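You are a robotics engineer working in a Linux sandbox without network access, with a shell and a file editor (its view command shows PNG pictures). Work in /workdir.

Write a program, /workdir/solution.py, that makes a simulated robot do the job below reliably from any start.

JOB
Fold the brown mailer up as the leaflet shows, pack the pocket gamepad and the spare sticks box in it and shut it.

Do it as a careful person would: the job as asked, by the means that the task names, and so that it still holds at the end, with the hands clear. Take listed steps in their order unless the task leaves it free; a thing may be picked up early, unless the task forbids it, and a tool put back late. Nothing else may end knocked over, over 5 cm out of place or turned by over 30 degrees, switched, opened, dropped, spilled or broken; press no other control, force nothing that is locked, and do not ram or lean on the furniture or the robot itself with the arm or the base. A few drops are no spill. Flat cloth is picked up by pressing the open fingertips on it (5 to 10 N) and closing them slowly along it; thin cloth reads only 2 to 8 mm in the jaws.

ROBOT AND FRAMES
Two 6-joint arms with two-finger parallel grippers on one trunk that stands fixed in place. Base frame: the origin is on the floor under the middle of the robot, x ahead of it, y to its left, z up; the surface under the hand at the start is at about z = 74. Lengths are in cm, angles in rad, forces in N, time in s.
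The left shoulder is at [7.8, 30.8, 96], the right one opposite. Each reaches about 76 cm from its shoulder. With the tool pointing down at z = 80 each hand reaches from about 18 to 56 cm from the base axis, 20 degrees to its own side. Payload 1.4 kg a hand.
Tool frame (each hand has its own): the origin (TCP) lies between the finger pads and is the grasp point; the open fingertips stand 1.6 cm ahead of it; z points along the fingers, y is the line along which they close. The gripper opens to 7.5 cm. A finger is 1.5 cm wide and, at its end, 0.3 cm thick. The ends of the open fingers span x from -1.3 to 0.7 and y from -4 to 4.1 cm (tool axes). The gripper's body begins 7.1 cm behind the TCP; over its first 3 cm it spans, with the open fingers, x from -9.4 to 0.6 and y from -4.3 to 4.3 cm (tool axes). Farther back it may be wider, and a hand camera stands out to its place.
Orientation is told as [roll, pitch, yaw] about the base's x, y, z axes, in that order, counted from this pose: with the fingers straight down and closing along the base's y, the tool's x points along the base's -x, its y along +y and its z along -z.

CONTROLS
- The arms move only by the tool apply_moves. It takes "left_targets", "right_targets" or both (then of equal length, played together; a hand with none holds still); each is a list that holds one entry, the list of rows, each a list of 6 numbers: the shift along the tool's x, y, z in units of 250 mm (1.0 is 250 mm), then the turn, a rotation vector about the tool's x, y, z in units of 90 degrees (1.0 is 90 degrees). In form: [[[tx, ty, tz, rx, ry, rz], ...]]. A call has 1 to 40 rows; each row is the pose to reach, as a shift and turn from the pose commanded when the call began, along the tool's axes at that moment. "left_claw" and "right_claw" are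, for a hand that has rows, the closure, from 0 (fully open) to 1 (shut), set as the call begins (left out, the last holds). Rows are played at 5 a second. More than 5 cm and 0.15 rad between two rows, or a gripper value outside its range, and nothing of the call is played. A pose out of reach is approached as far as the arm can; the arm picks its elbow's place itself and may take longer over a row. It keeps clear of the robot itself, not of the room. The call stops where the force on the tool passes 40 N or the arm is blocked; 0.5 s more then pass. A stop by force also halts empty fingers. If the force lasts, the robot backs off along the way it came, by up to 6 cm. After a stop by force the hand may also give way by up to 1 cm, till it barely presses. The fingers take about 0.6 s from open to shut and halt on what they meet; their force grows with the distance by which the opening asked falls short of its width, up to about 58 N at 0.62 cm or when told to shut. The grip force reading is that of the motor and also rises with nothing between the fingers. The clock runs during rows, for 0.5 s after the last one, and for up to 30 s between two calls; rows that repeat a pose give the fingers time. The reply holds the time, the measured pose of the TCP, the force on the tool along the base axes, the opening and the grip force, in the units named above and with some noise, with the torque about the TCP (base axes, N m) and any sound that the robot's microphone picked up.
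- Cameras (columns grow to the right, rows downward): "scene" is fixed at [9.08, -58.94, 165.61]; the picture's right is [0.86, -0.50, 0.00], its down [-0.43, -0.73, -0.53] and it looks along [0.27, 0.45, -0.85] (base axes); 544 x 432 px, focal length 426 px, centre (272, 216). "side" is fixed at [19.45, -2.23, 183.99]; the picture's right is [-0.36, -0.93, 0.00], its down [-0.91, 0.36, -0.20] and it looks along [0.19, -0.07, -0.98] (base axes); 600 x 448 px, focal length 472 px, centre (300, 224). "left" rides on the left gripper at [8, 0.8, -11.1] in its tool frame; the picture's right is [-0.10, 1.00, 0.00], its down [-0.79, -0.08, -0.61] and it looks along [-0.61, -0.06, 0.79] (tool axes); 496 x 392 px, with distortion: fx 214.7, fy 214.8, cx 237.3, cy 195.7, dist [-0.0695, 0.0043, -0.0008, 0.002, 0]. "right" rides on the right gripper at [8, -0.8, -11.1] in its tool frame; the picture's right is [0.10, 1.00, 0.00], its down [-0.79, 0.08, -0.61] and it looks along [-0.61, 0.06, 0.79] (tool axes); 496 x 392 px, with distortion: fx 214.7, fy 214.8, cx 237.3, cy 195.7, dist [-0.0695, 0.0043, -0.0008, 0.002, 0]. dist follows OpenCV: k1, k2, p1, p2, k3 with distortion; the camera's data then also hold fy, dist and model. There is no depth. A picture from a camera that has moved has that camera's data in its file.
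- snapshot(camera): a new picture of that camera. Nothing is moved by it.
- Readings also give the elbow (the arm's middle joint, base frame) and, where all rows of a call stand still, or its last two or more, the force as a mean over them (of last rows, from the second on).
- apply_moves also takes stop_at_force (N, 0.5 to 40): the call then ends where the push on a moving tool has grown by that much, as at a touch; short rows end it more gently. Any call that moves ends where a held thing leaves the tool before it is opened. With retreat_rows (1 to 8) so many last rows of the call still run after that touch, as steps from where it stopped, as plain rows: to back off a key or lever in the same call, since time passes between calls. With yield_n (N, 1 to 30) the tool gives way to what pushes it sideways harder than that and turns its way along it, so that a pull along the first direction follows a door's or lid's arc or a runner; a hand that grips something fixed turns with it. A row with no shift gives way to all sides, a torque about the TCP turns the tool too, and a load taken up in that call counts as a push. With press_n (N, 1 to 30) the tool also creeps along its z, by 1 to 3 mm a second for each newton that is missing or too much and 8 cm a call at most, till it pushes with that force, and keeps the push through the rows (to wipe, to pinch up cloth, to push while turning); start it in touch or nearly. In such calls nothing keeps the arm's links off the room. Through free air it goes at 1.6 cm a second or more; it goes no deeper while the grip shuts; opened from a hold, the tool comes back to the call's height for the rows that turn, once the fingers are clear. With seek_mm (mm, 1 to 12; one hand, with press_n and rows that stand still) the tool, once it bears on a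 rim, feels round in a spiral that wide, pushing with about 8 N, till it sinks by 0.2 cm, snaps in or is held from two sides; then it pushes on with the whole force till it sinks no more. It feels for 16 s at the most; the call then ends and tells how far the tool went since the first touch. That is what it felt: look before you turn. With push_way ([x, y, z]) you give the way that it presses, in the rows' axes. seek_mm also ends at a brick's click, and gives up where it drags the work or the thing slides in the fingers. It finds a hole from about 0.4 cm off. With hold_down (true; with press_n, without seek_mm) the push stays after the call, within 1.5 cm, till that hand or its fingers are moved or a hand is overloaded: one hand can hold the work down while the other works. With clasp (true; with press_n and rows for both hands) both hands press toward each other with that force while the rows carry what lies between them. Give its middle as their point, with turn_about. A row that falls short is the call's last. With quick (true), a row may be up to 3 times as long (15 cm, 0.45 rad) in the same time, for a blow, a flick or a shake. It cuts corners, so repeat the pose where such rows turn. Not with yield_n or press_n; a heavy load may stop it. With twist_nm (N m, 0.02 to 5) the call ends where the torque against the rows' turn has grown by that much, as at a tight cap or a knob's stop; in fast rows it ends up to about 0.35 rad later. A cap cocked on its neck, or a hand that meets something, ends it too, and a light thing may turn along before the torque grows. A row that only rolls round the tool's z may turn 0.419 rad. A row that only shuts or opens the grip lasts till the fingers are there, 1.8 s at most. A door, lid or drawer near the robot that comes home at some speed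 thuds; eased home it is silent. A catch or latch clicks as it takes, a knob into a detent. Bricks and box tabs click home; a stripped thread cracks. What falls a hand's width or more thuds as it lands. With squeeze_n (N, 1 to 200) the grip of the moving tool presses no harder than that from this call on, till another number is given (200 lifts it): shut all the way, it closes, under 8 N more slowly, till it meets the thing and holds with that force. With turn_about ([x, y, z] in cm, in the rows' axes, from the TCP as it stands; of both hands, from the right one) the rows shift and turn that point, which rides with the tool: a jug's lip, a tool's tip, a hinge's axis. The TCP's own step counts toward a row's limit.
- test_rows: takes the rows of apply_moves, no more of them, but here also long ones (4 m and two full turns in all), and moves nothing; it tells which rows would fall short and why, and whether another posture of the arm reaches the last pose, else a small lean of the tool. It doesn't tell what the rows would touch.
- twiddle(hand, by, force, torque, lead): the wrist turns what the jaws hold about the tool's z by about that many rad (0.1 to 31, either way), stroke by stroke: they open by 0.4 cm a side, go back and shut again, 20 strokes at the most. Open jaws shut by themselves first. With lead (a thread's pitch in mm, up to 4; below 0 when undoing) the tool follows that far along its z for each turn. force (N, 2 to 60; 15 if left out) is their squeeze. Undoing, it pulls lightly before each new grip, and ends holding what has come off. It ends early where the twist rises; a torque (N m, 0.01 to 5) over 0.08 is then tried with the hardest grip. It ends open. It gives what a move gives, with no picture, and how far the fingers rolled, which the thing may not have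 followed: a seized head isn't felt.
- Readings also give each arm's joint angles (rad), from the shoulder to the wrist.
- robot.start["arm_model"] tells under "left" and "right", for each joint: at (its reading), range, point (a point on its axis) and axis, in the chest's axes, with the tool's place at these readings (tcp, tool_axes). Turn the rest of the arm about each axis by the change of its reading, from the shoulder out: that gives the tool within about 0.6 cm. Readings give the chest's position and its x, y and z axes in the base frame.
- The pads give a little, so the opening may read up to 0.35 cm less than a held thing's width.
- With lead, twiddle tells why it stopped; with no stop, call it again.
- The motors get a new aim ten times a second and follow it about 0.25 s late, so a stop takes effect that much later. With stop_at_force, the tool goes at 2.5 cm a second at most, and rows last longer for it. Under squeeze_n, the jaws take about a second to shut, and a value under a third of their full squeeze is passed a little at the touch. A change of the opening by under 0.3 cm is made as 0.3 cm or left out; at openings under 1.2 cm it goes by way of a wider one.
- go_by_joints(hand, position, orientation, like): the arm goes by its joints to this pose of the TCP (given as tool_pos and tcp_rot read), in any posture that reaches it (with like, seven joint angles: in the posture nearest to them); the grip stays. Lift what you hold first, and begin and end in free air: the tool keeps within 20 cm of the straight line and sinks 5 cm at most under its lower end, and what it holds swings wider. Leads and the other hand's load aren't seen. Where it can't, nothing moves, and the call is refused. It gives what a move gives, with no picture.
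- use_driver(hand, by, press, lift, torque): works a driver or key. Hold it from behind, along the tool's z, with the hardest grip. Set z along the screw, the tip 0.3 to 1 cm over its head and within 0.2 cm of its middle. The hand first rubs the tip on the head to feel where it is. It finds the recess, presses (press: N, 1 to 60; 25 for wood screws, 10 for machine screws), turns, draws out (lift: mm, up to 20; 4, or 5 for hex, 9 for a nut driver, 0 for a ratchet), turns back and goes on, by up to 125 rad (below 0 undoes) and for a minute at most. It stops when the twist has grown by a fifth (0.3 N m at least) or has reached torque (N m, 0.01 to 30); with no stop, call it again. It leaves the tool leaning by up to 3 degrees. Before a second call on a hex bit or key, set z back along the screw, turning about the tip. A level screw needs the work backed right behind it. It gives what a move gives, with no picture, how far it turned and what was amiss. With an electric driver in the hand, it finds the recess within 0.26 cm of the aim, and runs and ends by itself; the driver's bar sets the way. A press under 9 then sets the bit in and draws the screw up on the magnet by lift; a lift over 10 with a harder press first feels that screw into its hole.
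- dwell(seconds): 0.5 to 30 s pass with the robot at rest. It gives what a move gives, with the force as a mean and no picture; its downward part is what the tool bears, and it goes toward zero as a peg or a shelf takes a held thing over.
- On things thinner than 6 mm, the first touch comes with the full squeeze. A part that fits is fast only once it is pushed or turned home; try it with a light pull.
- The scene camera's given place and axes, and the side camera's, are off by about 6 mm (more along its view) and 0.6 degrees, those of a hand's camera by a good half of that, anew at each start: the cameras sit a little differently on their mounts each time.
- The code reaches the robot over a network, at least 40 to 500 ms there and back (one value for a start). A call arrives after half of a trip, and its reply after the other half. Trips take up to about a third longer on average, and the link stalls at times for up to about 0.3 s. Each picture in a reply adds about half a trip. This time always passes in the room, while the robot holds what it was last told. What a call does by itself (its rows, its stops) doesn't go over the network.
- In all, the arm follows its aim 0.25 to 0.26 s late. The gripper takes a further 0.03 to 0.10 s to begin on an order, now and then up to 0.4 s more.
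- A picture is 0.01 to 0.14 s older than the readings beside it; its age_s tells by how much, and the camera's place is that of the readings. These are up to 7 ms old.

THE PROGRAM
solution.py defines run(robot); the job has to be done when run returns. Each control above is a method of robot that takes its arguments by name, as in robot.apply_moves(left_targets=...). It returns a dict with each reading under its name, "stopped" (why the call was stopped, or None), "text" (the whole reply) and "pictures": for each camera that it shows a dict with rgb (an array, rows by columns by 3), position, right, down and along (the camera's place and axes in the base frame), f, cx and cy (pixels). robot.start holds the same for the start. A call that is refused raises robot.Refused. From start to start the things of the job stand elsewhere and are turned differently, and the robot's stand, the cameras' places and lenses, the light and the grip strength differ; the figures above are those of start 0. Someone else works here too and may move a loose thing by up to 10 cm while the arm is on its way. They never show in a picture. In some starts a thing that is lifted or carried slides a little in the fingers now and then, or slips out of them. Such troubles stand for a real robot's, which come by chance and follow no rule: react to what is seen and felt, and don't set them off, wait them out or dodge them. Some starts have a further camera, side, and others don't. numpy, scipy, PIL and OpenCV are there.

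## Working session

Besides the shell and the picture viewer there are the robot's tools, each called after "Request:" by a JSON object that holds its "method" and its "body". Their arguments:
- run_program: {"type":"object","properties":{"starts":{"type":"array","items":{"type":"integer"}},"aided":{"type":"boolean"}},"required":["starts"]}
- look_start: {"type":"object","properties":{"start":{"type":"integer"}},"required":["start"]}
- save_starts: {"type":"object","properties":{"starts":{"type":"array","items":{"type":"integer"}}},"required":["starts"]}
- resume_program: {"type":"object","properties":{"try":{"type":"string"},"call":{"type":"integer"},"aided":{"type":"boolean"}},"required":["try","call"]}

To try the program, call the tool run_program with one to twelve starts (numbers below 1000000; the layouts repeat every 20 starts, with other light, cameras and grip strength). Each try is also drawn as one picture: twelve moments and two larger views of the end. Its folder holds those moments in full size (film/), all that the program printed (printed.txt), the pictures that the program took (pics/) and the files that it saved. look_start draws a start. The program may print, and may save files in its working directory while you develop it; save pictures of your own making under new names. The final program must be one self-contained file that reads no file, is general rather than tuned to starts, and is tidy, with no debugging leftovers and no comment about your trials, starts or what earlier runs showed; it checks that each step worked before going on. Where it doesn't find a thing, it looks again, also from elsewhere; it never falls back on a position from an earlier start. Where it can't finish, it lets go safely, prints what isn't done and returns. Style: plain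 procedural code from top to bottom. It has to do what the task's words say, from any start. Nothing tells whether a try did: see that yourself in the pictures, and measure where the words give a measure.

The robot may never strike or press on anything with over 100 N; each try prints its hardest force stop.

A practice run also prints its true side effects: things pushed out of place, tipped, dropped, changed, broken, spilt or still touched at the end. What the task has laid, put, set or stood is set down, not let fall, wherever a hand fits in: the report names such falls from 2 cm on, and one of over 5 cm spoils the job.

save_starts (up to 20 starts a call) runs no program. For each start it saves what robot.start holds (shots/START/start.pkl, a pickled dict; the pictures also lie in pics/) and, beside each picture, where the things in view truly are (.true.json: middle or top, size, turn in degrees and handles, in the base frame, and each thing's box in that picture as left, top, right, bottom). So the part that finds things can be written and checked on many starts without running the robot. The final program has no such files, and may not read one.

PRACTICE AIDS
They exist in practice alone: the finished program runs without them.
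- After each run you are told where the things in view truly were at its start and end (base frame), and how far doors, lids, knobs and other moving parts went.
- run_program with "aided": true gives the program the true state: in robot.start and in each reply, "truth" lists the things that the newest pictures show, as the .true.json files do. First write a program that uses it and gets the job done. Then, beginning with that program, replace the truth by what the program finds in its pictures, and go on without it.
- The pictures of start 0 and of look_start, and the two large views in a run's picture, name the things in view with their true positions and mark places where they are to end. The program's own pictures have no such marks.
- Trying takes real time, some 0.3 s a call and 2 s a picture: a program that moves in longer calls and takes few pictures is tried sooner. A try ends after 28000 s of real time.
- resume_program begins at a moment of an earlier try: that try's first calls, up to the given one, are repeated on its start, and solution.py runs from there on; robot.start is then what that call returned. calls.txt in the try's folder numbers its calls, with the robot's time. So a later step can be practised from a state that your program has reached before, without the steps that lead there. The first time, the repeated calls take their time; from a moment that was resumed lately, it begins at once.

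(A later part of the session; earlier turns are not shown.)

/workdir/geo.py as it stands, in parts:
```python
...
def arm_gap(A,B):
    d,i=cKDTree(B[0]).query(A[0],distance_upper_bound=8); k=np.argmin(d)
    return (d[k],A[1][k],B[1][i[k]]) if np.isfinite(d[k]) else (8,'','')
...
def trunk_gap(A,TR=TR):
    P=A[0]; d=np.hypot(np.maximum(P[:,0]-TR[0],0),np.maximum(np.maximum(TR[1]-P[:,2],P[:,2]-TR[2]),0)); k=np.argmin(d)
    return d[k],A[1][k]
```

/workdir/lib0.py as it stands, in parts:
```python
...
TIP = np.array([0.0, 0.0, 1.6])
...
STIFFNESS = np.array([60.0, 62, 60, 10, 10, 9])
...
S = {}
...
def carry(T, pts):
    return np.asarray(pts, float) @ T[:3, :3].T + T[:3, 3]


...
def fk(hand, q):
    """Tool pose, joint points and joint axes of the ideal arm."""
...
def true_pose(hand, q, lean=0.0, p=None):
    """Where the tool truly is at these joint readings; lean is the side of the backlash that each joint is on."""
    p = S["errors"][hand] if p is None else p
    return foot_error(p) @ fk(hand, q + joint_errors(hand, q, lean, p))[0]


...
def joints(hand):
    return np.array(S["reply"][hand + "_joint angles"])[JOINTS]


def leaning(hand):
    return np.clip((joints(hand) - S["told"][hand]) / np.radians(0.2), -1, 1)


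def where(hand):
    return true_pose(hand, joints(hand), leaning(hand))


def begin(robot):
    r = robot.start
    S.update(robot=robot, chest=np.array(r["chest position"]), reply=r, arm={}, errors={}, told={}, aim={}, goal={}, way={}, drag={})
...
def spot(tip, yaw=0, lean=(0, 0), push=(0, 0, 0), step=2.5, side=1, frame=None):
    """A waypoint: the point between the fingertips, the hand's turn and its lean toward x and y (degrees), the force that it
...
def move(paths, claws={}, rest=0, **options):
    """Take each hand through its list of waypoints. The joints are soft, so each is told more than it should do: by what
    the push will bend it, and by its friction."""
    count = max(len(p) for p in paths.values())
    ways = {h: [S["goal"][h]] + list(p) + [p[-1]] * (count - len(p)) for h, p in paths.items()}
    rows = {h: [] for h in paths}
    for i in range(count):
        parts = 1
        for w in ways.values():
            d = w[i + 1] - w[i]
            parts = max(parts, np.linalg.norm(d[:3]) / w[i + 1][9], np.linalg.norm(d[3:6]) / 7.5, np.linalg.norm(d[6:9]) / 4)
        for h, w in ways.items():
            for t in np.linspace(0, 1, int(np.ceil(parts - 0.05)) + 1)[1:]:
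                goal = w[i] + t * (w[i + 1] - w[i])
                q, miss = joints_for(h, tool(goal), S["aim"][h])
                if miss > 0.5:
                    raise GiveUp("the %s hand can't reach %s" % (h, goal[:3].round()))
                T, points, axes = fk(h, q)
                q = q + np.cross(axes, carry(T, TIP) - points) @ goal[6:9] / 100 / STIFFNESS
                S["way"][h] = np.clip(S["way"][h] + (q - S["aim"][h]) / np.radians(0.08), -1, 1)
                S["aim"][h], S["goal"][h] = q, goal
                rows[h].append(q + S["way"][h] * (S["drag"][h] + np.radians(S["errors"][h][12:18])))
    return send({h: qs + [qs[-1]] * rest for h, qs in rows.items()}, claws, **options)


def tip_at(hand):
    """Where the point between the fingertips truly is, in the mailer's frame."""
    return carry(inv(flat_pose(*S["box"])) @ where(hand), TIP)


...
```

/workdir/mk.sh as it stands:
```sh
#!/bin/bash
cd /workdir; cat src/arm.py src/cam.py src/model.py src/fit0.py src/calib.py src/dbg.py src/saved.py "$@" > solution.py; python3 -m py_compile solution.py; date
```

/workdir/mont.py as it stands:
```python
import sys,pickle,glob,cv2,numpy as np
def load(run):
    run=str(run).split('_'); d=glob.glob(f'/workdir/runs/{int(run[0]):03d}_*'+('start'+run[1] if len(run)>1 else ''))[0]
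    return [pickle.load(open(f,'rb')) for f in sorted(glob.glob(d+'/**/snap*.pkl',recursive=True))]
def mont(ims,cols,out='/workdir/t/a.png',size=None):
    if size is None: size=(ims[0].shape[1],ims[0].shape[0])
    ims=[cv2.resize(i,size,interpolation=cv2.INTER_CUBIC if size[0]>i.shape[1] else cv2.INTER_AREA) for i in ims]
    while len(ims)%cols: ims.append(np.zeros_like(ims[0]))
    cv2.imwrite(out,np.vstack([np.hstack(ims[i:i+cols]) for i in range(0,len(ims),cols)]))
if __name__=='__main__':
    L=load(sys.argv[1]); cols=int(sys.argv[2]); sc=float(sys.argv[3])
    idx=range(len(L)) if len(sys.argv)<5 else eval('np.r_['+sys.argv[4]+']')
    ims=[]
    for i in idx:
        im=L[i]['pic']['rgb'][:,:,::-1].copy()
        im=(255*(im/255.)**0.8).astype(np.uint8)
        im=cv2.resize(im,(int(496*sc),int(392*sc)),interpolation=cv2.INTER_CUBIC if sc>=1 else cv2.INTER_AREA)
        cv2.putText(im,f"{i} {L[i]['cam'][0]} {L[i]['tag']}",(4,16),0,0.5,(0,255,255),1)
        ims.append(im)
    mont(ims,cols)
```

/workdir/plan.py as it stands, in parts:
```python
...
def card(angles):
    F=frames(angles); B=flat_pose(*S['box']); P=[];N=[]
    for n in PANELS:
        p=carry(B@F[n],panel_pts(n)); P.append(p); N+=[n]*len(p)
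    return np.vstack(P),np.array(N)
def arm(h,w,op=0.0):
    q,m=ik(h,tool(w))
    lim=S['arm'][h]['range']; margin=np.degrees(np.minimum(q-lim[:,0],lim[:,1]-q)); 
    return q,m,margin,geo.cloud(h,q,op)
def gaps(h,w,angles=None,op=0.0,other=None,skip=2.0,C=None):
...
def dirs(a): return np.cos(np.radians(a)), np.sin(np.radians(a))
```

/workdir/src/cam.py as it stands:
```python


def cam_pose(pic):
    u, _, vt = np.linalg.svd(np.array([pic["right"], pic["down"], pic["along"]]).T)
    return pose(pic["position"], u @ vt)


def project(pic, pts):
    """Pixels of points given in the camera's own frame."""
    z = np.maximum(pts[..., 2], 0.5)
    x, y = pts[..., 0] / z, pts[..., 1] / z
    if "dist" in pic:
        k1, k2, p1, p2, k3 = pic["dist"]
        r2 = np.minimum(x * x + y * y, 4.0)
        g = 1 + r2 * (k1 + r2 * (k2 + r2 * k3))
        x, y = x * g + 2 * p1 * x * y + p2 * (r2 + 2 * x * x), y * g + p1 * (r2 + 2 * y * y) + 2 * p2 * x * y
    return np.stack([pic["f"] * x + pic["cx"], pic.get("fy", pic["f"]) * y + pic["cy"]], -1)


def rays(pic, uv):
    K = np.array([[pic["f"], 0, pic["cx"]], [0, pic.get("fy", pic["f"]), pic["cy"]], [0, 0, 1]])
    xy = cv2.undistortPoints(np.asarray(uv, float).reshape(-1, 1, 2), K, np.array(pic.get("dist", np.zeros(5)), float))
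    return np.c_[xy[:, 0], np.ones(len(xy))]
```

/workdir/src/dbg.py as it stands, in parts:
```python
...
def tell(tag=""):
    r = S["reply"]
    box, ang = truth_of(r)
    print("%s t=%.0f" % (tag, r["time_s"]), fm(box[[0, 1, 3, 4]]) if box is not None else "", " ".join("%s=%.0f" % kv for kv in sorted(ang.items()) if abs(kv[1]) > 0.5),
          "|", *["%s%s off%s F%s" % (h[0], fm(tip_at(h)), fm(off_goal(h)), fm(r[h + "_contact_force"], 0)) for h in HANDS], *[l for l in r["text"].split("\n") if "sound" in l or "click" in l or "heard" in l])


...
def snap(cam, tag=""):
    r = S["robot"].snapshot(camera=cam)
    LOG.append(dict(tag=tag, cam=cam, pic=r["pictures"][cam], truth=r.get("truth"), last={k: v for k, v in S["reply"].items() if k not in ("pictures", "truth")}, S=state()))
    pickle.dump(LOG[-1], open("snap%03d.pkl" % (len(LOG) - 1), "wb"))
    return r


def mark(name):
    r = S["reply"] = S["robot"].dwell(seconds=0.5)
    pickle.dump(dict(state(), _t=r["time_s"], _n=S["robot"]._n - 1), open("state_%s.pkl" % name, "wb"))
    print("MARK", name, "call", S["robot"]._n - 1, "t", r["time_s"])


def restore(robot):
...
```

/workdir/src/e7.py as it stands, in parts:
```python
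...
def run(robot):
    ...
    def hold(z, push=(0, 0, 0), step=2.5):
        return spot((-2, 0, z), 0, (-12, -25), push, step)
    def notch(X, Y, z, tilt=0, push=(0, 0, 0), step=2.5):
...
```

View /workdir/t/a.png

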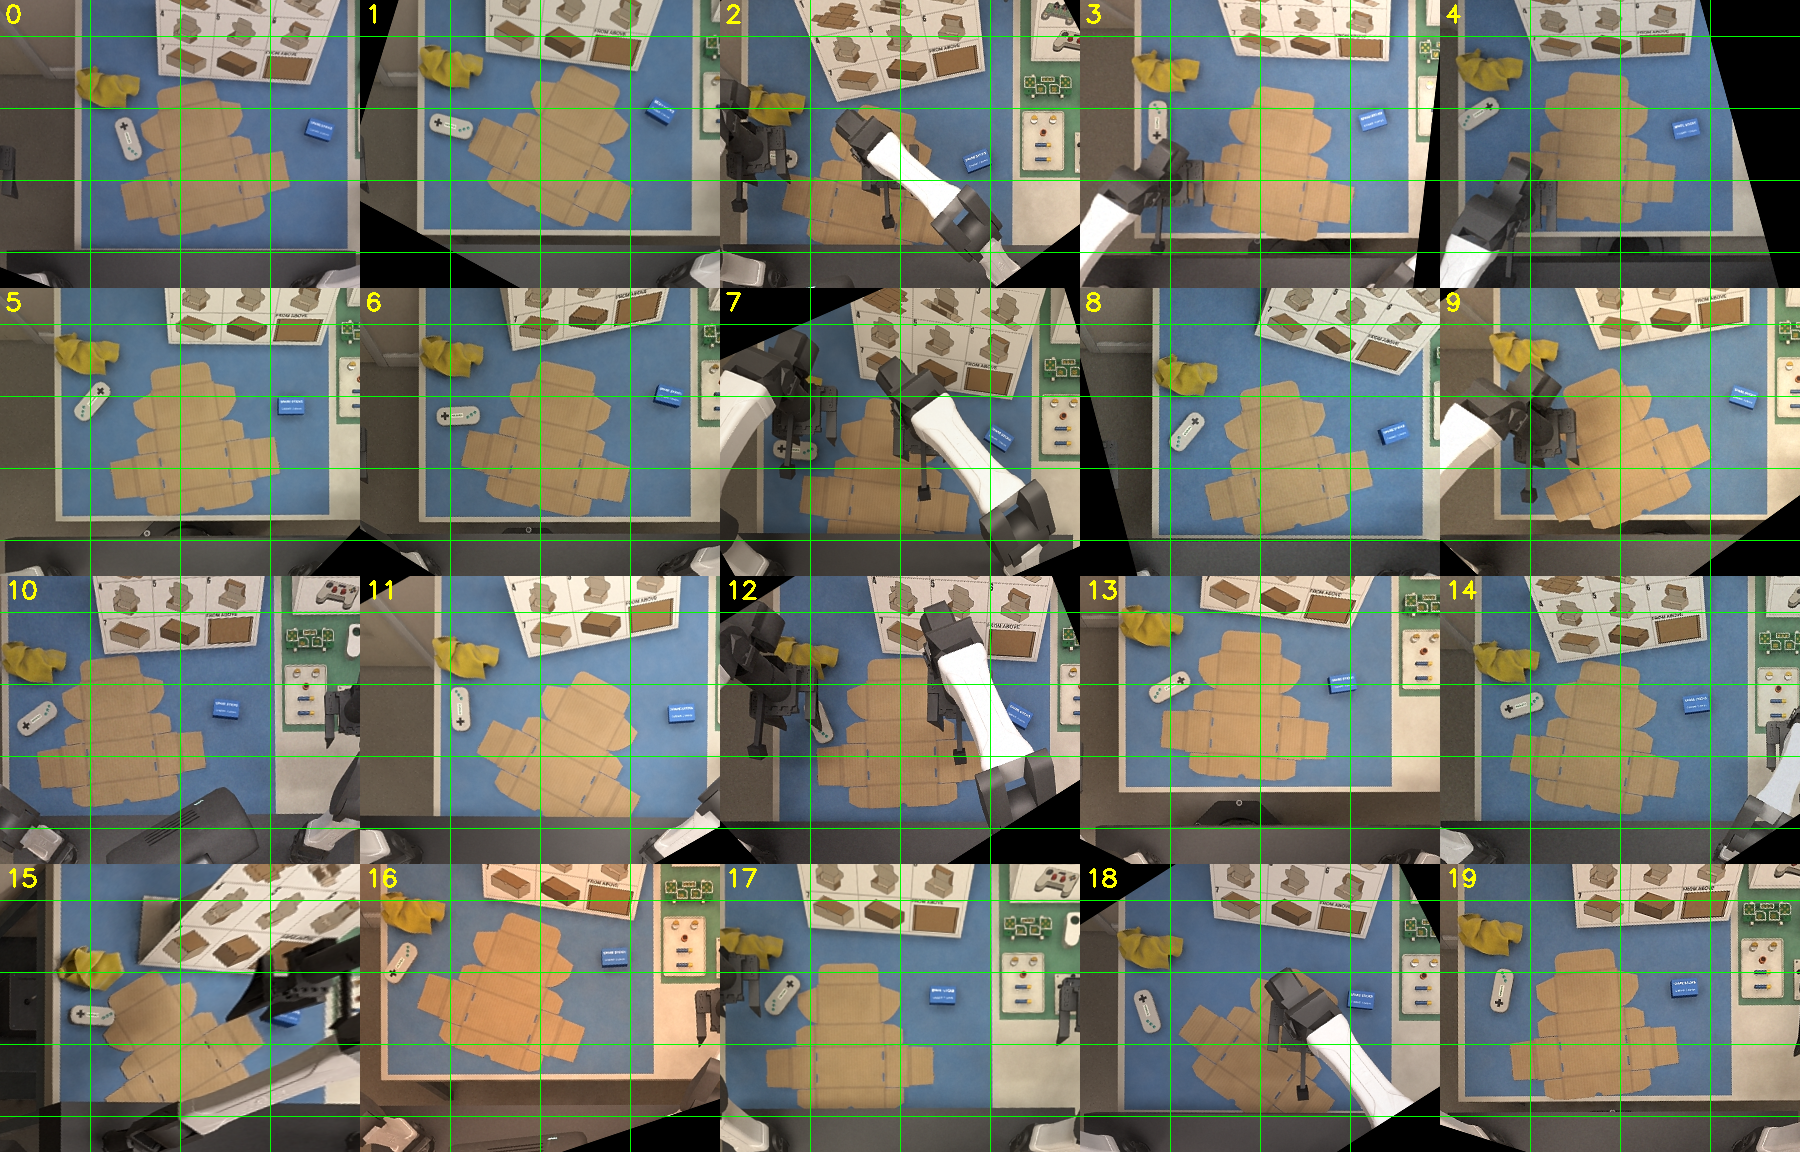

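```bash
cd /workdir && python3 - <<'EOF'
s=open('plan.py').read()
s=s.replace('''    lim=S['arm'][h]['range']; margin''','''    if cmd:
        T,p,a=fk(h,q); q=q+np.cross(a,carry(T,TIP)-p)@w[6:9]/100/STIFFNESS
    lim=S['arm'][h]['range']; margin''').replace('def arm(h,w,op=0.0):','def arm(h,w,op=0.0,cmd=False):')
s+='''
def worst(cases,skip=2.0,cardw=0.0):
    """cases: list of (box, {hand: waypoint fn}, angles, ops) -> least clearance and its name"""
    best=(9,'')
    for ws,C,ops in cases:
        A={}
        for h,w in ws.items():
            o,cl,q=gaps(h,w,None,ops.get(h,0),None,skip,C)
            q,m,mg,A[h]=arm(h,w,ops.get(h,0),True)
            o['cmdtrunk']=geo.trunk_gap(A[h]); o['cmdreach']=(mg.min()/5,'J%d'%mg.argmin())
            for k,v in o.items():
                d=v[0]+(cardw if k=='card' else -1.0 if 'trunk' in k else 0)
                if d<best[0]: best=(d,h[0]+' '+k+' '+str(v[1]))
        if len(A)==2:
            d,a,b=geo.arm_gap(A['left'],A['right'])
            if d-1<best[0]: best=(d-1,'arms '+a+'/'+b)
    return best
def search(make,x0,steps,iters=4,**kw):
    x=np.array(x0,float); f=worst(make(x),**kw); steps=np.array(steps,float)
    for it in range(iters):
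        imp=True
        while imp:
            imp=False
            for i in range(len(x)):
                if steps[i]==0: continue
                for sg in (1,-1):
                    y=x.copy(); y[i]+=sg*steps[i]; g=worst(make(y),**kw)
                    if g[0]>f[0]+0.03: x,f,imp=y,g,True; break
        steps/=2
    return x,f
'''
open('plan.py','w').write(s)
EOF
cat > t/p1.py <<'EOF'
import sys; sys.path.insert(0,'/workdir')
from plan import *
def make(x):
    out=[]
    for box in ((24.5,4,0),(35,-2,0),(35,8,0)):
        S['box']=np.array(box,float)
        for a in (0,80):
            c,s=dirs(a)
            ws={'left':spot((5.66+6.1*c,10.8,0.15+6.1*s),-90,(-max(0,a-50)*.8,8),(-5*c,0,-5*s)),'right':spot((np.clip(x[0],-5,4),np.clip(x[1],-2,9),0.5),x[2],x[3:5],(2*c,0,-14))}
            out.append((ws,card({'back':a}),{}))
    return out
for x0 in ([0,0,80,0,-25],[0,0,45,0,-20],[2,-2,100,0,-30]):
    print(search(make,x0,[2,2,16,8,8],2,cardw=1.5))
EOF
time python3 t/p1.py
```

```text
(array([  2.,  -2.,  96.,  -4., -25.]), (np.float64(1.8588920348186708), 'r card j6/tuck'))
(array([  2.,  -2.,  61.,   0., -28.]), (np.float64(1.3913300677412834), 'r card plate/lid'))
(array([  2.,  -2., 100.,   0., -30.]), (np.float64(1.4277748042790326), 'r card j6/tuck'))
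real	0m36.356s
user	0m35.267s
sys	0m0.345s
```

```bash
cd /workdir && sed -i 's/return spot((-2, 0, z), 0, (-12, -25), push, step)/return spot((2, -1.5, z), 90, (-4, -24), push, step)/' src/e7.py && ./mk.sh src/e7.py && python3 mock.py
```

```text
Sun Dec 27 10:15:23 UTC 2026
mock ok: time 20 calls 15
left min [ 0.23  0.01  1.47  0.11  1.44 -1.  ] max [0.78 0.87 2.38 0.94 1.86 0.11]
right min [ 0.25  0.09  1.96  0.21  1.26 -0.89] max [0.73 0.72 2.1  0.93 1.53 0.12]
  NEAR (12, 'arms') (1.3, 'f2-1', 'j6')
```

Request:
{"method": "resume_program", "body": {"try": "005_start12", "call": 41, "aided": true}}

```text
start 12: the program ran to its end; ended at 60 s after 10 calls; force stops 0; side effects: pk mailer is still touched; picture: runs/019_start12/film.png
truly, at the start (base frame, cm): brown mailer middle [32.8, -0.5, 74.1], turned -87.0 degrees; pocket gamepad middle [43.8, 21.8, 74.8], turned -158.0 degrees; brown mailer inside top [33.2, -0.5, 74.3], turned -87.0 degrees; spare sticks box middle [45.4, -32.0, 75.0], turned -119.0 degrees; brown mailer right wall top middle [33.5, -17.0, 74.1], turned to 0.0 degrees (shut 90.0, open 0.0); brown mailer right inner wall middle [33.6, -20.4, 74.1], turned to 0.0 degrees (shut 90.0, open 0.0); brown mailer left wall top middle [32.0, 15.9, 74.1], turned to 0.0 degrees (shut 90.0, open 0.0); brown mailer right outer wall middle [33.3, -13.5, 74.1], turned to -0.0 degrees (shut 90.0, open 0.0); brown mailer left inner wall middle [31.9, 19.4, 74.1], turned to 0.0 degrees (shut 90.0, open 0.0); brown mailer left outer wall middle [32.2, 12.5, 74.1], turned to -0.0 degrees (shut 90.0, open 0.0); brown mailer left back ear middle [40.9, 11.8, 74.1], turned to 0.0 degrees (shut 90.0, open 0.0); brown mailer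 right back ear middle [41.9, -12.1, 74.1], turned to 0.0 degrees (shut 90.0, open 0.0); brown mailer right front ear middle [24.6, -12.9, 74.1], turned to -0.0 degrees (shut 90.0, open 0.0); brown mailer left front ear middle [23.6, 11.1, 74.1], turned to -0.0 degrees (shut 90.0, open 0.0); brown mailer left lid wing middle [49.8, 11.3, 74.1], turned to 0.0 degrees (shut 90.0, open 0.0); brown mailer right lid wing middle [50.7, -10.8, 74.1], turned to 0.0 degrees (shut 90.0, open 0.0)
truly, at the end (base frame, cm): brown mailer middle [32.7, -0.6, 74.1], turned -87.0 degrees; pocket gamepad middle [43.8, 21.8, 74.8], turned -158.0 degrees; brown mailer inside top [33.1, -0.6, 74.3], turned -87.0 degrees; spare sticks box middle [45.4, -32.0, 75.0], turned -119.0 degrees; brown mailer back wall middle [41.5, -0.1, 74.2], turned to 0.0 degrees (shut 90.0, open 0.0); brown mailer front wall middle [23.9, -1.1, 74.2], turned to 0.1 degrees (shut 90.0, open 0.0); brown mailer right outer wall middle [33.4, -13.6, 74.2], turned to 0.0 degrees (shut 90.0, open 0.0); brown mailer left inner wall middle [31.5, 19.3, 74.2], turned to -0.0 degrees (shut 90.0, open 0.0); brown mailer left wall top middle [31.7, 15.9, 74.2], turned to -0.0 degrees (shut 90.0, open 0.0); brown mailer right back ear middle [42.0, -12.0, 74.2], turned to 0.1 degrees (shut 90.0, open 0.0); brown mailer left outer wall middle [31.9, 12.4, 74.2], turned to 0.0 degrees (shut 90.0, open 0.0); brown mailer right front ear middle [24.7, -13.1, 74.2], turned to 0.0 degrees (shut 90.0, open 0.0); brown mailer right wall top middle [33.6, -17.0, 74.2], turned to -0.0 degrees (shut 90.0, open 0.0); brown mailer left back ear middle [40.6, 11.9, 74.2], turned to 0.0 degrees (shut 90.0, open 0.0); brown mailer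 lid middle [50.1, 0.5, 74.2], turned to 0.1 degrees (shut 90.0, open 0.0); brown mailer left front ear middle [23.3, 10.9, 74.2], turned to 0.0 degrees (shut 90.0, open 0.0)
truly, parts that move: brown mailer right wall top turns from 90 (shut) to 0 (open) degrees: 0 at the start, 0 to 0 on the way, -0 at the end; brown mailer right inner wall turns from 90 (shut) to 0 (open) degrees: 0 at the start, 0 to 0 on the way, 0 at the end; brown mailer left wall top turns from 90 (shut) to 0 (open) degrees: 0 at the start, 0 to 0 on the way, -0 at the end; brown mailer right outer wall turns from 90 (shut) to 0 (open) degrees: -0 at the start, -0 to -0 on the way, 0 at the end; brown mailer left inner wall turns from 90 (shut) to 0 (open) degrees: 0 at the start, 0 to 0 on the way, -0 at the end; brown mailer left outer wall turns from 90 (shut) to 0 (open) degrees: -0 at the start, -0 to -0 on the way, 0 at the end; brown mailer left back ear turns from 90 (shut) to 0 (open) degrees: 0 at the start, 0 to 0 on the way, 0 at the end; brown mailer right back ear turns from 90 (shut) to 0 (open) degrees: 0 at the start, 0 to 0.1 on the way, 0.1 at the end
down t=49 (32.8,-0.5,3.0,0.0)  | l(12.4,11.6,1.0) off(-0.2,0.0,-0.0) F(-0,1,1) r(1.4,-1.9,0.1) off(-0.6,-0.5,-0.4) F(1,0,24)
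push t=52 (32.8,-0.5,3.0,0.0)  | l(11.5,11.5,0.1) off(-0.3,0.5,-0.1) F(6,1,4) r(1.9,-1.7,0.4) off(-0.1,-0.3,-0.1) F(-4,0,19)
arc 24 t=55 (32.7,-0.6,3.0,0.0)  | l(6.8,12.3,1.0) off(-4.5,1.1,-1.6) F(2,-1,0) r(1.8,-1.8,0.4) off(-0.2,-0.3,-0.1) F(-2,-0,19)
free t=58 (32.7,-0.6,3.0,0.0)  | l(3.0,19.0,10.0) off(0.0,-0.0,-0.0) F(0,1,-1) r(1.8,-1.8,0.4) off(-0.2,-0.3,-0.1) F(-2,-0,18)
MARK a call 10 t 59.9
```

```bash
cd /workdir && python3 mont.py 19 3 1.1
```

```text
(no output)
```

View /workdir/t/a.png

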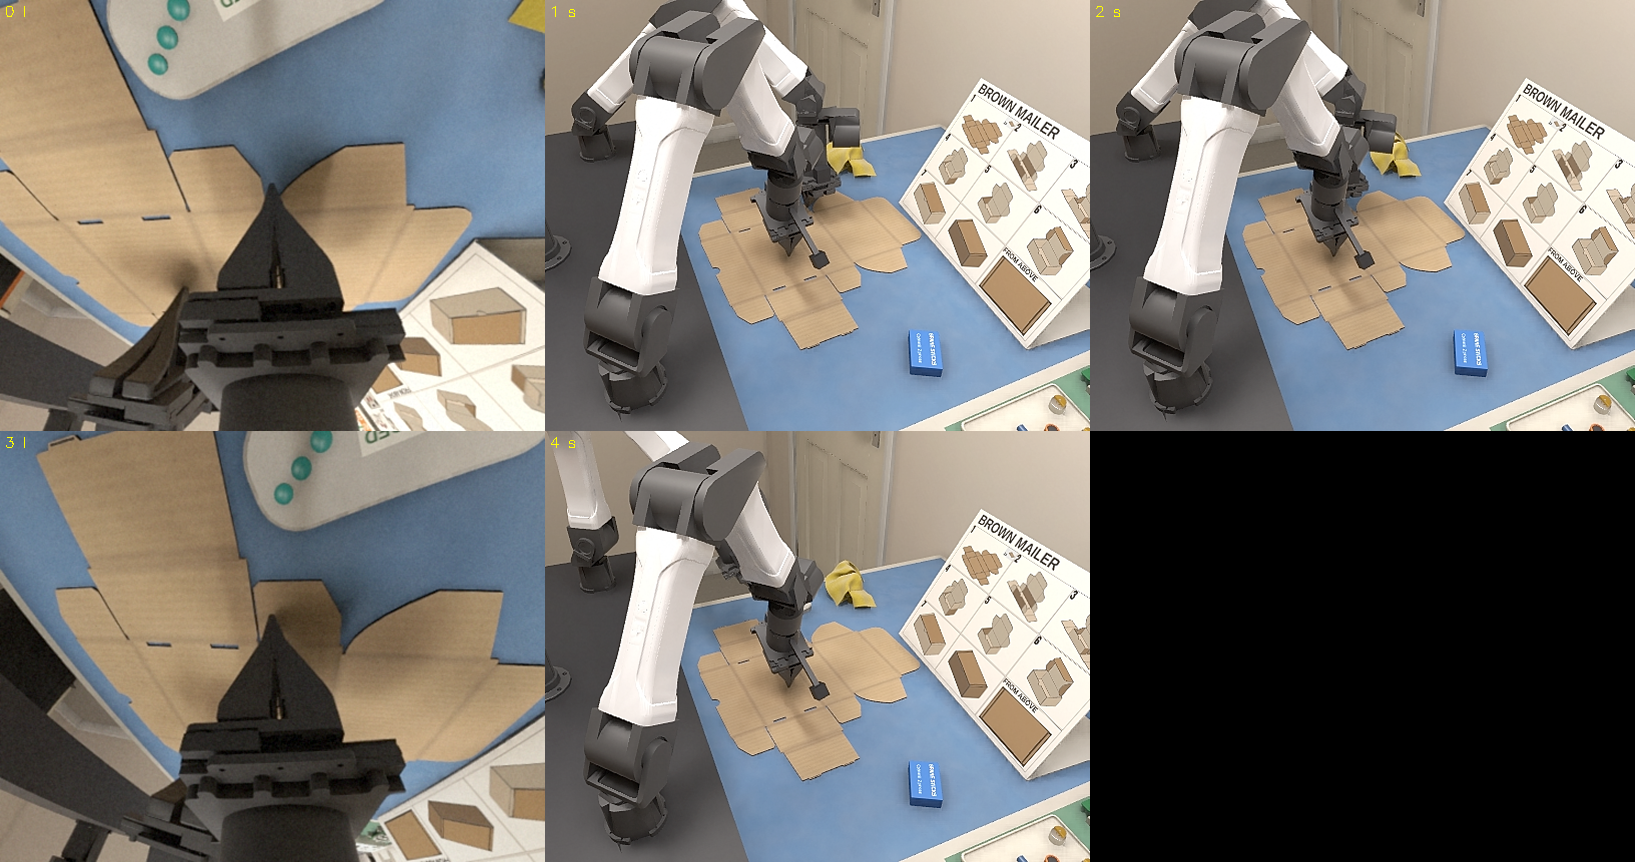

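```bash
cd /workdir && python3 - <<'EOF'
s=open('src/arm.py').read()
s=s.replace('''def where(hand):
    return true_pose(hand, joints(hand), leaning(hand))''','''def where(hand):
    """The tool's true pose now. What bends the motors beyond their friction also bends the links."""
    q = joints(hand)
    bent = q - S["told"][hand]
    load = STIFFNESS * (bent - np.clip(bent, -S["drag"][hand], S["drag"][hand]))
    return true_pose(hand, q + np.radians(S["errors"][hand][6:12]) * load, leaning(hand))''')
s=s.replace('''@ goal[6:9] / 100 / STIFFNESS''','''@ goal[6:9] / 100 * (1 / STIFFNESS + np.radians(S["errors"][h][6:12]))''')
open('src/arm.py','w').write(s)
EOF
cat > src/e7.py <<'EOF'


def dirs(a):
    return np.cos(np.radians(a)), np.sin(np.radians(a))


def run(robot):
    restore(robot)
    def hold(z, push=(0, 0, 0), step=2.5):
        return spot((2, -1.5, z), 90, (-4, -24), push, step)
    def notch(X, Y, z, tilt=0, push=(0, 0, 0), step=2.5):
        return spot((X, Y, z), -90, (-tilt, 4), push, step)
    move({"right": [hold(4), hold(1.3), hold(0.5, step=0.4), hold(0.5, (0, 0, -14))],
          "left": [notch(12.6, 11.6, 4), notch(12.6, 11.6, 1.3), notch(12.6, 11.6, 1.0), notch(12.6, 11.6, 1.0)]}, {"left": 1, "right": 1})
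    snap("left"); tell("down")
    for F, t0 in ((3, 0), (3, -12), (5, -12)):
        move({"left": [notch(12.6, 11.6, 1.0, t0), notch(12.5, 11.5, 0.15, t0, step=0.3), notch(11.8, 11.0, 0.15, t0, step=0.3)]}); tell("near")
        move({"left": [notch(11.8, 11.0, 0.15, t0, push=(-F, 0, 0))]})
        snap("left"); tell("push")
        for a in (2, 4, 8, 16, 30):
            c, s = dirs(a)
            move({"left": [notch(5.66 + 6.1 * c, 11.0, 0.15 + 6.1 * s, t0, (-F * c, 0, -F * s), 0.3)]})
            tell("arc %d" % a)
            if tip_at("left")[0] < 10.3:
                break
        else:
            break
        move({"left": [notch(10, 11.6, 2.0, t0), notch(12.6, 11.6, 2.0, t0)]})
    snap("left")
    mark("a")
EOF
./mk.sh src/e7.py && cat src/arm.py src/cam.py src/model.py src/fit0.py src/calib.py > lib0.py && python3 mock.py
```

```text
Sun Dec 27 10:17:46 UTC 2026
mock ok: time 25 calls 21
left min [ 0.24  0.12  1.07  0.73  1.39 -1.03] max [0.57 1.09 2.07 1.22 1.56 0.12]
right min [ 0.25  0.09  1.96  0.21  1.26 -0.89] max [0.73 0.71 2.1  0.93 1.53 0.12]
```

Request:
{"method": "resume_program", "body": {"try": "005_start12", "call": 41, "aided": true}}

```text
start 12: the program ran to its end; ended at 79 s after 26 calls; force stops 0; side effects: pk mailer is still touched; picture: runs/020_start12/film.png
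truly, at the start (base frame, cm): brown mailer middle [32.8, -0.5, 74.1], turned -87.0 degrees; pocket gamepad middle [43.8, 21.8, 74.8], turned -158.0 degrees; brown mailer inside top [33.2, -0.5, 74.3], turned -87.0 degrees; spare sticks box middle [45.4, -32.0, 75.0], turned -119.0 degrees; brown mailer right wall top middle [33.5, -17.0, 74.1], turned to 0.0 degrees (shut 90.0, open 0.0); brown mailer right inner wall middle [33.6, -20.4, 74.1], turned to 0.0 degrees (shut 90.0, open 0.0); brown mailer left wall top middle [32.0, 15.9, 74.1], turned to 0.0 degrees (shut 90.0, open 0.0); brown mailer right outer wall middle [33.3, -13.5, 74.1], turned to -0.0 degrees (shut 90.0, open 0.0); brown mailer left inner wall middle [31.9, 19.4, 74.1], turned to 0.0 degrees (shut 90.0, open 0.0); brown mailer left outer wall middle [32.2, 12.5, 74.1], turned to -0.0 degrees (shut 90.0, open 0.0); brown mailer left back ear middle [40.9, 11.8, 74.1], turned to 0.0 degrees (shut 90.0, open 0.0); brown mailer right back ear middle [41.9, -12.1, 74.1], turned to 0.0 degrees (shut 90.0, open 0.0); brown mailer right front ear middle [24.6, -12.9, 74.1], turned to -0.0 degrees (shut 90.0, open 0.0); brown mailer left front ear middle [23.6, 11.1, 74.1], turned to -0.0 degrees (shut 90.0, open 0.0); brown mailer left lid wing middle [49.8, 11.3, 74.1], turned to 0.0 degrees (shut 90.0, open 0.0); brown mailer right lid wing middle [50.7, -10.8, 74.1], turned to 0.0 degrees (shut 90.0, open 0.0)
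truly, at the end (base frame, cm): brown mailer middle [32.7, -0.5, 74.1], turned -87.0 degrees; pocket gamepad middle [43.8, 21.8, 74.8], turned -158.0 degrees; brown mailer inside top [33.1, -0.5, 74.3], turned -87.0 degrees; spare sticks box middle [45.4, -32.0, 75.0], turned -119.0 degrees; brown mailer left lid wing middle [49.5, 11.4, 74.2], turned to 0.0 degrees (shut 90.0, open 0.0); brown mailer left back ear middle [40.7, 11.9, 74.1], turned to 0.0 degrees (shut 90.0, open 0.0); brown mailer back wall middle [41.5, -0.1, 74.1], turned to 0.0 degrees (shut 90.0, open 0.0); brown mailer front wall middle [23.9, -1.0, 74.2], turned to 0.0 degrees (shut 90.0, open 0.0); brown mailer right outer wall middle [33.4, -13.5, 74.2], turned to 0.0 degrees (shut 90.0, open 0.0); brown mailer right back ear middle [42.0, -12.1, 74.2], turned to 0.0 degrees (shut 90.0, open 0.0); brown mailer lid middle [50.1, 0.4, 74.2], turned to -0.0 degrees (shut 90.0, open 0.0); brown mailer left outer wall middle [32.0, 12.4, 74.2], turned to 0.0 degrees (shut 90.0, open 0.0); brown mailer right front ear middle [24.7, -13.0, 74.2], turned to 0.0 degrees (shut 90.0, open 0.0); brown mailer right wall top middle [33.6, -17.0, 74.2], turned to -0.0 degrees (shut 90.0, open 0.0); brown mailer left wall top middle [31.8, 15.9, 74.2], turned to -0.0 degrees (shut 90.0, open 0.0); brown mailer left inner wall middle [31.6, 19.3, 74.2], turned to -0.0 degrees (shut 90.0, open 0.0)
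truly, parts that move: brown mailer right wall top turns from 90 (shut) to 0 (open) degrees: 0 at the start, 0 to 0 on the way, -0 at the end; brown mailer right inner wall turns from 90 (shut) to 0 (open) degrees: 0 at the start, 0 to 0 on the way, 0 at the end; brown mailer left wall top turns from 90 (shut) to 0 (open) degrees: 0 at the start, 0 to 0 on the way, -0 at the end; brown mailer right outer wall turns from 90 (shut) to 0 (open) degrees: -0 at the start, -0 to -0 on the way, 0 at the end; brown mailer left inner wall turns from 90 (shut) to 0 (open) degrees: 0 at the start, 0 to 0 on the way, -0 at the end; brown mailer left outer wall turns from 90 (shut) to 0 (open) degrees: -0 at the start, -0 to -0 on the way, 0 at the end; brown mailer left back ear turns from 90 (shut) to 0 (open) degrees: 0 at the start, 0 to 1.4 on the way, 0 at the end; brown mailer right back ear turns from 90 (shut) to 0 (open) degrees: 0 at the start, 0 to 0 on the way, 0 at the end
down t=50 (32.8,-0.5,3.0,0.0)  | l(12.4,11.6,1.0) off(-0.2,0.0,-0.0) F(-0,1,1) r(1.7,-1.8,0.3) off(-0.3,-0.3,-0.2) F(-0,-1,23)
near t=52 (32.8,-0.5,3.0,0.0)  | l(12.2,11.0,0.2) off(0.4,0.0,0.0) F(5,-2,-1) r(1.7,-1.8,0.3) off(-0.3,-0.4,-0.2) F(1,-0,22)
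push t=53 (32.8,-0.5,3.0,0.0)  | l(12.0,11.0,0.1) off(0.2,-0.0,-0.1) F(5,1,3) r(1.7,-1.8,0.3) off(-0.3,-0.4,-0.2) F(-0,1,23)
arc 2 t=55 (32.8,-0.5,3.0,0.0)  | l(11.9,11.0,0.1) off(0.2,0.0,-0.3) F(8,-1,-2) r(1.7,-1.8,0.3) off(-0.3,-0.4,-0.2) F(0,-0,23)
arc 4 t=56 (32.8,-0.5,3.0,0.0)  | l(11.9,11.0,0.1) off(0.2,0.0,-0.5) F(4,1,-2) r(1.7,-1.8,0.3) off(-0.3,-0.4,-0.2) F(-1,-0,24)
arc 8 t=57 (32.8,-0.5,3.0,0.0) back=1 | l(11.9,11.0,0.2) off(0.2,0.0,-0.8) F(6,-0,-3) r(1.7,-1.8,0.3) off(-0.3,-0.4,-0.2) F(-0,-0,23)
arc 16 t=58 (32.8,-0.5,3.0,0.0) backL=1 | l(8.8,11.8,0.8) off(-2.7,0.7,-1.1) F(4,-2,-3) r(1.7,-1.8,0.3) off(-0.3,-0.4,-0.2) F(0,0,22)
near t=62 (32.8,-0.5,3.0,0.0) backL=1 | l(12.1,11.3,0.2) off(0.3,0.3,0.0) F(6,-2,-1) r(1.7,-1.8,0.3) off(-0.3,-0.4,-0.2) F(-0,-0,23)
push t=63 (32.7,-0.5,3.0,0.0)  | l(11.8,11.2,0.1) off(0.0,0.2,-0.1) F(3,2,3) r(1.7,-1.8,0.3) off(-0.3,-0.4,-0.2) F(-0,-1,24)
arc 2 t=65 (32.7,-0.5,3.0,0.0)  | l(11.9,11.1,0.1) off(0.1,0.2,-0.3) F(10,-3,0) r(1.7,-1.8,0.4) off(-0.3,-0.3,-0.1) F(-1,-1,23)
arc 4 t=66 (32.7,-0.5,3.0,0.0)  | l(11.8,11.2,0.1) off(0.1,0.2,-0.5) F(3,1,-0) r(1.7,-1.8,0.4) off(-0.3,-0.3,-0.1) F(-1,-0,23)
arc 8 t=67 (32.7,-0.5,3.0,0.0)  | l(10.2,11.3,0.6) off(-1.5,0.2,-0.4) F(5,-2,0) r(1.7,-1.8,0.4) off(-0.3,-0.3,-0.1) F(-1,1,23)
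near t=70 (32.7,-0.5,3.0,0.0)  | l(12.1,11.1,0.1) off(0.3,0.1,-0.0) F(6,-1,-0) r(1.7,-1.8,0.4) off(-0.3,-0.3,-0.1) F(0,-0,23)
push t=72 (32.7,-0.5,3.0,0.0)  | l(11.9,10.9,0.1) off(0.1,-0.1,-0.0) F(6,1,2) r(1.7,-1.8,0.4) off(-0.3,-0.3,-0.1) F(0,-1,25)
arc 2 t=73 (32.7,-0.5,3.0,0.0)  | l(11.9,10.9,0.1) off(0.1,-0.1,-0.2) F(12,-2,-0) r(1.7,-1.8,0.4) off(-0.3,-0.3,-0.1) F(-1,-0,24)
arc 4 t=74 (32.7,-0.5,3.0,0.0)  | l(11.8,11.0,0.1) off(0.1,-0.0,-0.5) F(8,-0,-1) r(1.7,-1.8,0.4) off(-0.3,-0.3,-0.1) F(-0,-1,24)
arc 8 t=75 (32.7,-0.5,3.0,0.0)  | l(8.0,11.7,0.7) off(-3.7,0.5,-0.3) F(1,-1,0) r(1.7,-1.8,0.4) off(-0.3,-0.3,-0.1) F(-1,0,23)
MARK a call 26 t 78.5
```

```bash
cd /workdir && cut -d'r' -f1-20 runs/020_start12/printed.txt | sed 's/ r(.*//' | head -40
```

```text
down t=50 (32.8,-0.5,3.0,0.0)  | l(12.4,11.6,1.0) off(-0.2,0.0,-0.0) F(-0,1,1)
near t=52 (32.8,-0.5,3.0,0.0)  | l(12.2,11.0,0.2) off(0.4,0.0,0.0) F(5,-2,-1)
push t=53 (32.8,-0.5,3.0,0.0)  | l(12.0,11.0,0.1) off(0.2,-0.0,-0.1) F(5,1,3)
arc 2 t=55 (32.8,-0.5,3.0,0.0)  | l(11.9,11.0,0.1) off(0.2,0.0,-0.3) F(8,-1,-2)
arc 4 t=56 (32.8,-0.5,3.0,0.0)  | l(11.9,11.0,0.1) off(0.2,0.0,-0.5) F(4,1,-2)
arc 8 t=57 (32.8,-0.5,3.0,0.0) back=1 | l(11.9,11.0,0.2) off(0.2,0.0,-0.8) F(6,-0,-3)
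arc 16 t=58 (32.8,-0.5,3.0,0.0) backL=1 | l(8.8,11.8,0.8) off(-2.7,0.7,-1.1) F(4,-2,-3)
near t=62 (32.8,-0.5,3.0,0.0) backL=1 | l(12.1,11.3,0.2) off(0.3,0.3,0.0) F(6,-2,-1)
push t=63 (32.7,-0.5,3.0,0.0)  | l(11.8,11.2,0.1) off(0.0,0.2,-0.1) F(3,2,3)
arc 2 t=65 (32.7,-0.5,3.0,0.0)  | l(11.9,11.1,0.1) off(0.1,0.2,-0.3) F(10,-3,0)
arc 4 t=66 (32.7,-0.5,3.0,0.0)  | l(11.8,11.2,0.1) off(0.1,0.2,-0.5) F(3,1,-0)
arc 8 t=67 (32.7,-0.5,3.0,0.0)  | l(10.2,11.3,0.6) off(-1.5,0.2,-0.4) F(5,-2,0)
near t=70 (32.7,-0.5,3.0,0.0)  | l(12.1,11.1,0.1) off(0.3,0.1,-0.0) F(6,-1,-0)
push t=72 (32.7,-0.5,3.0,0.0)  | l(11.9,10.9,0.1) off(0.1,-0.1,-0.0) F(6,1,2)
arc 2 t=73 (32.7,-0.5,3.0,0.0)  | l(11.9,10.9,0.1) off(0.1,-0.1,-0.2) F(12,-2,-0)
arc 4 t=74 (32.7,-0.5,3.0,0.0)  | l(11.8,11.0,0.1) off(0.1,-0.0,-0.5) F(8,-0,-1)
arc 8 t=75 (32.7,-0.5,3.0,0.0)  | l(8.0,11.7,0.7) off(-3.7,0.5,-0.3) F(1,-1,0)
MARK a call 26 t 78.5
```

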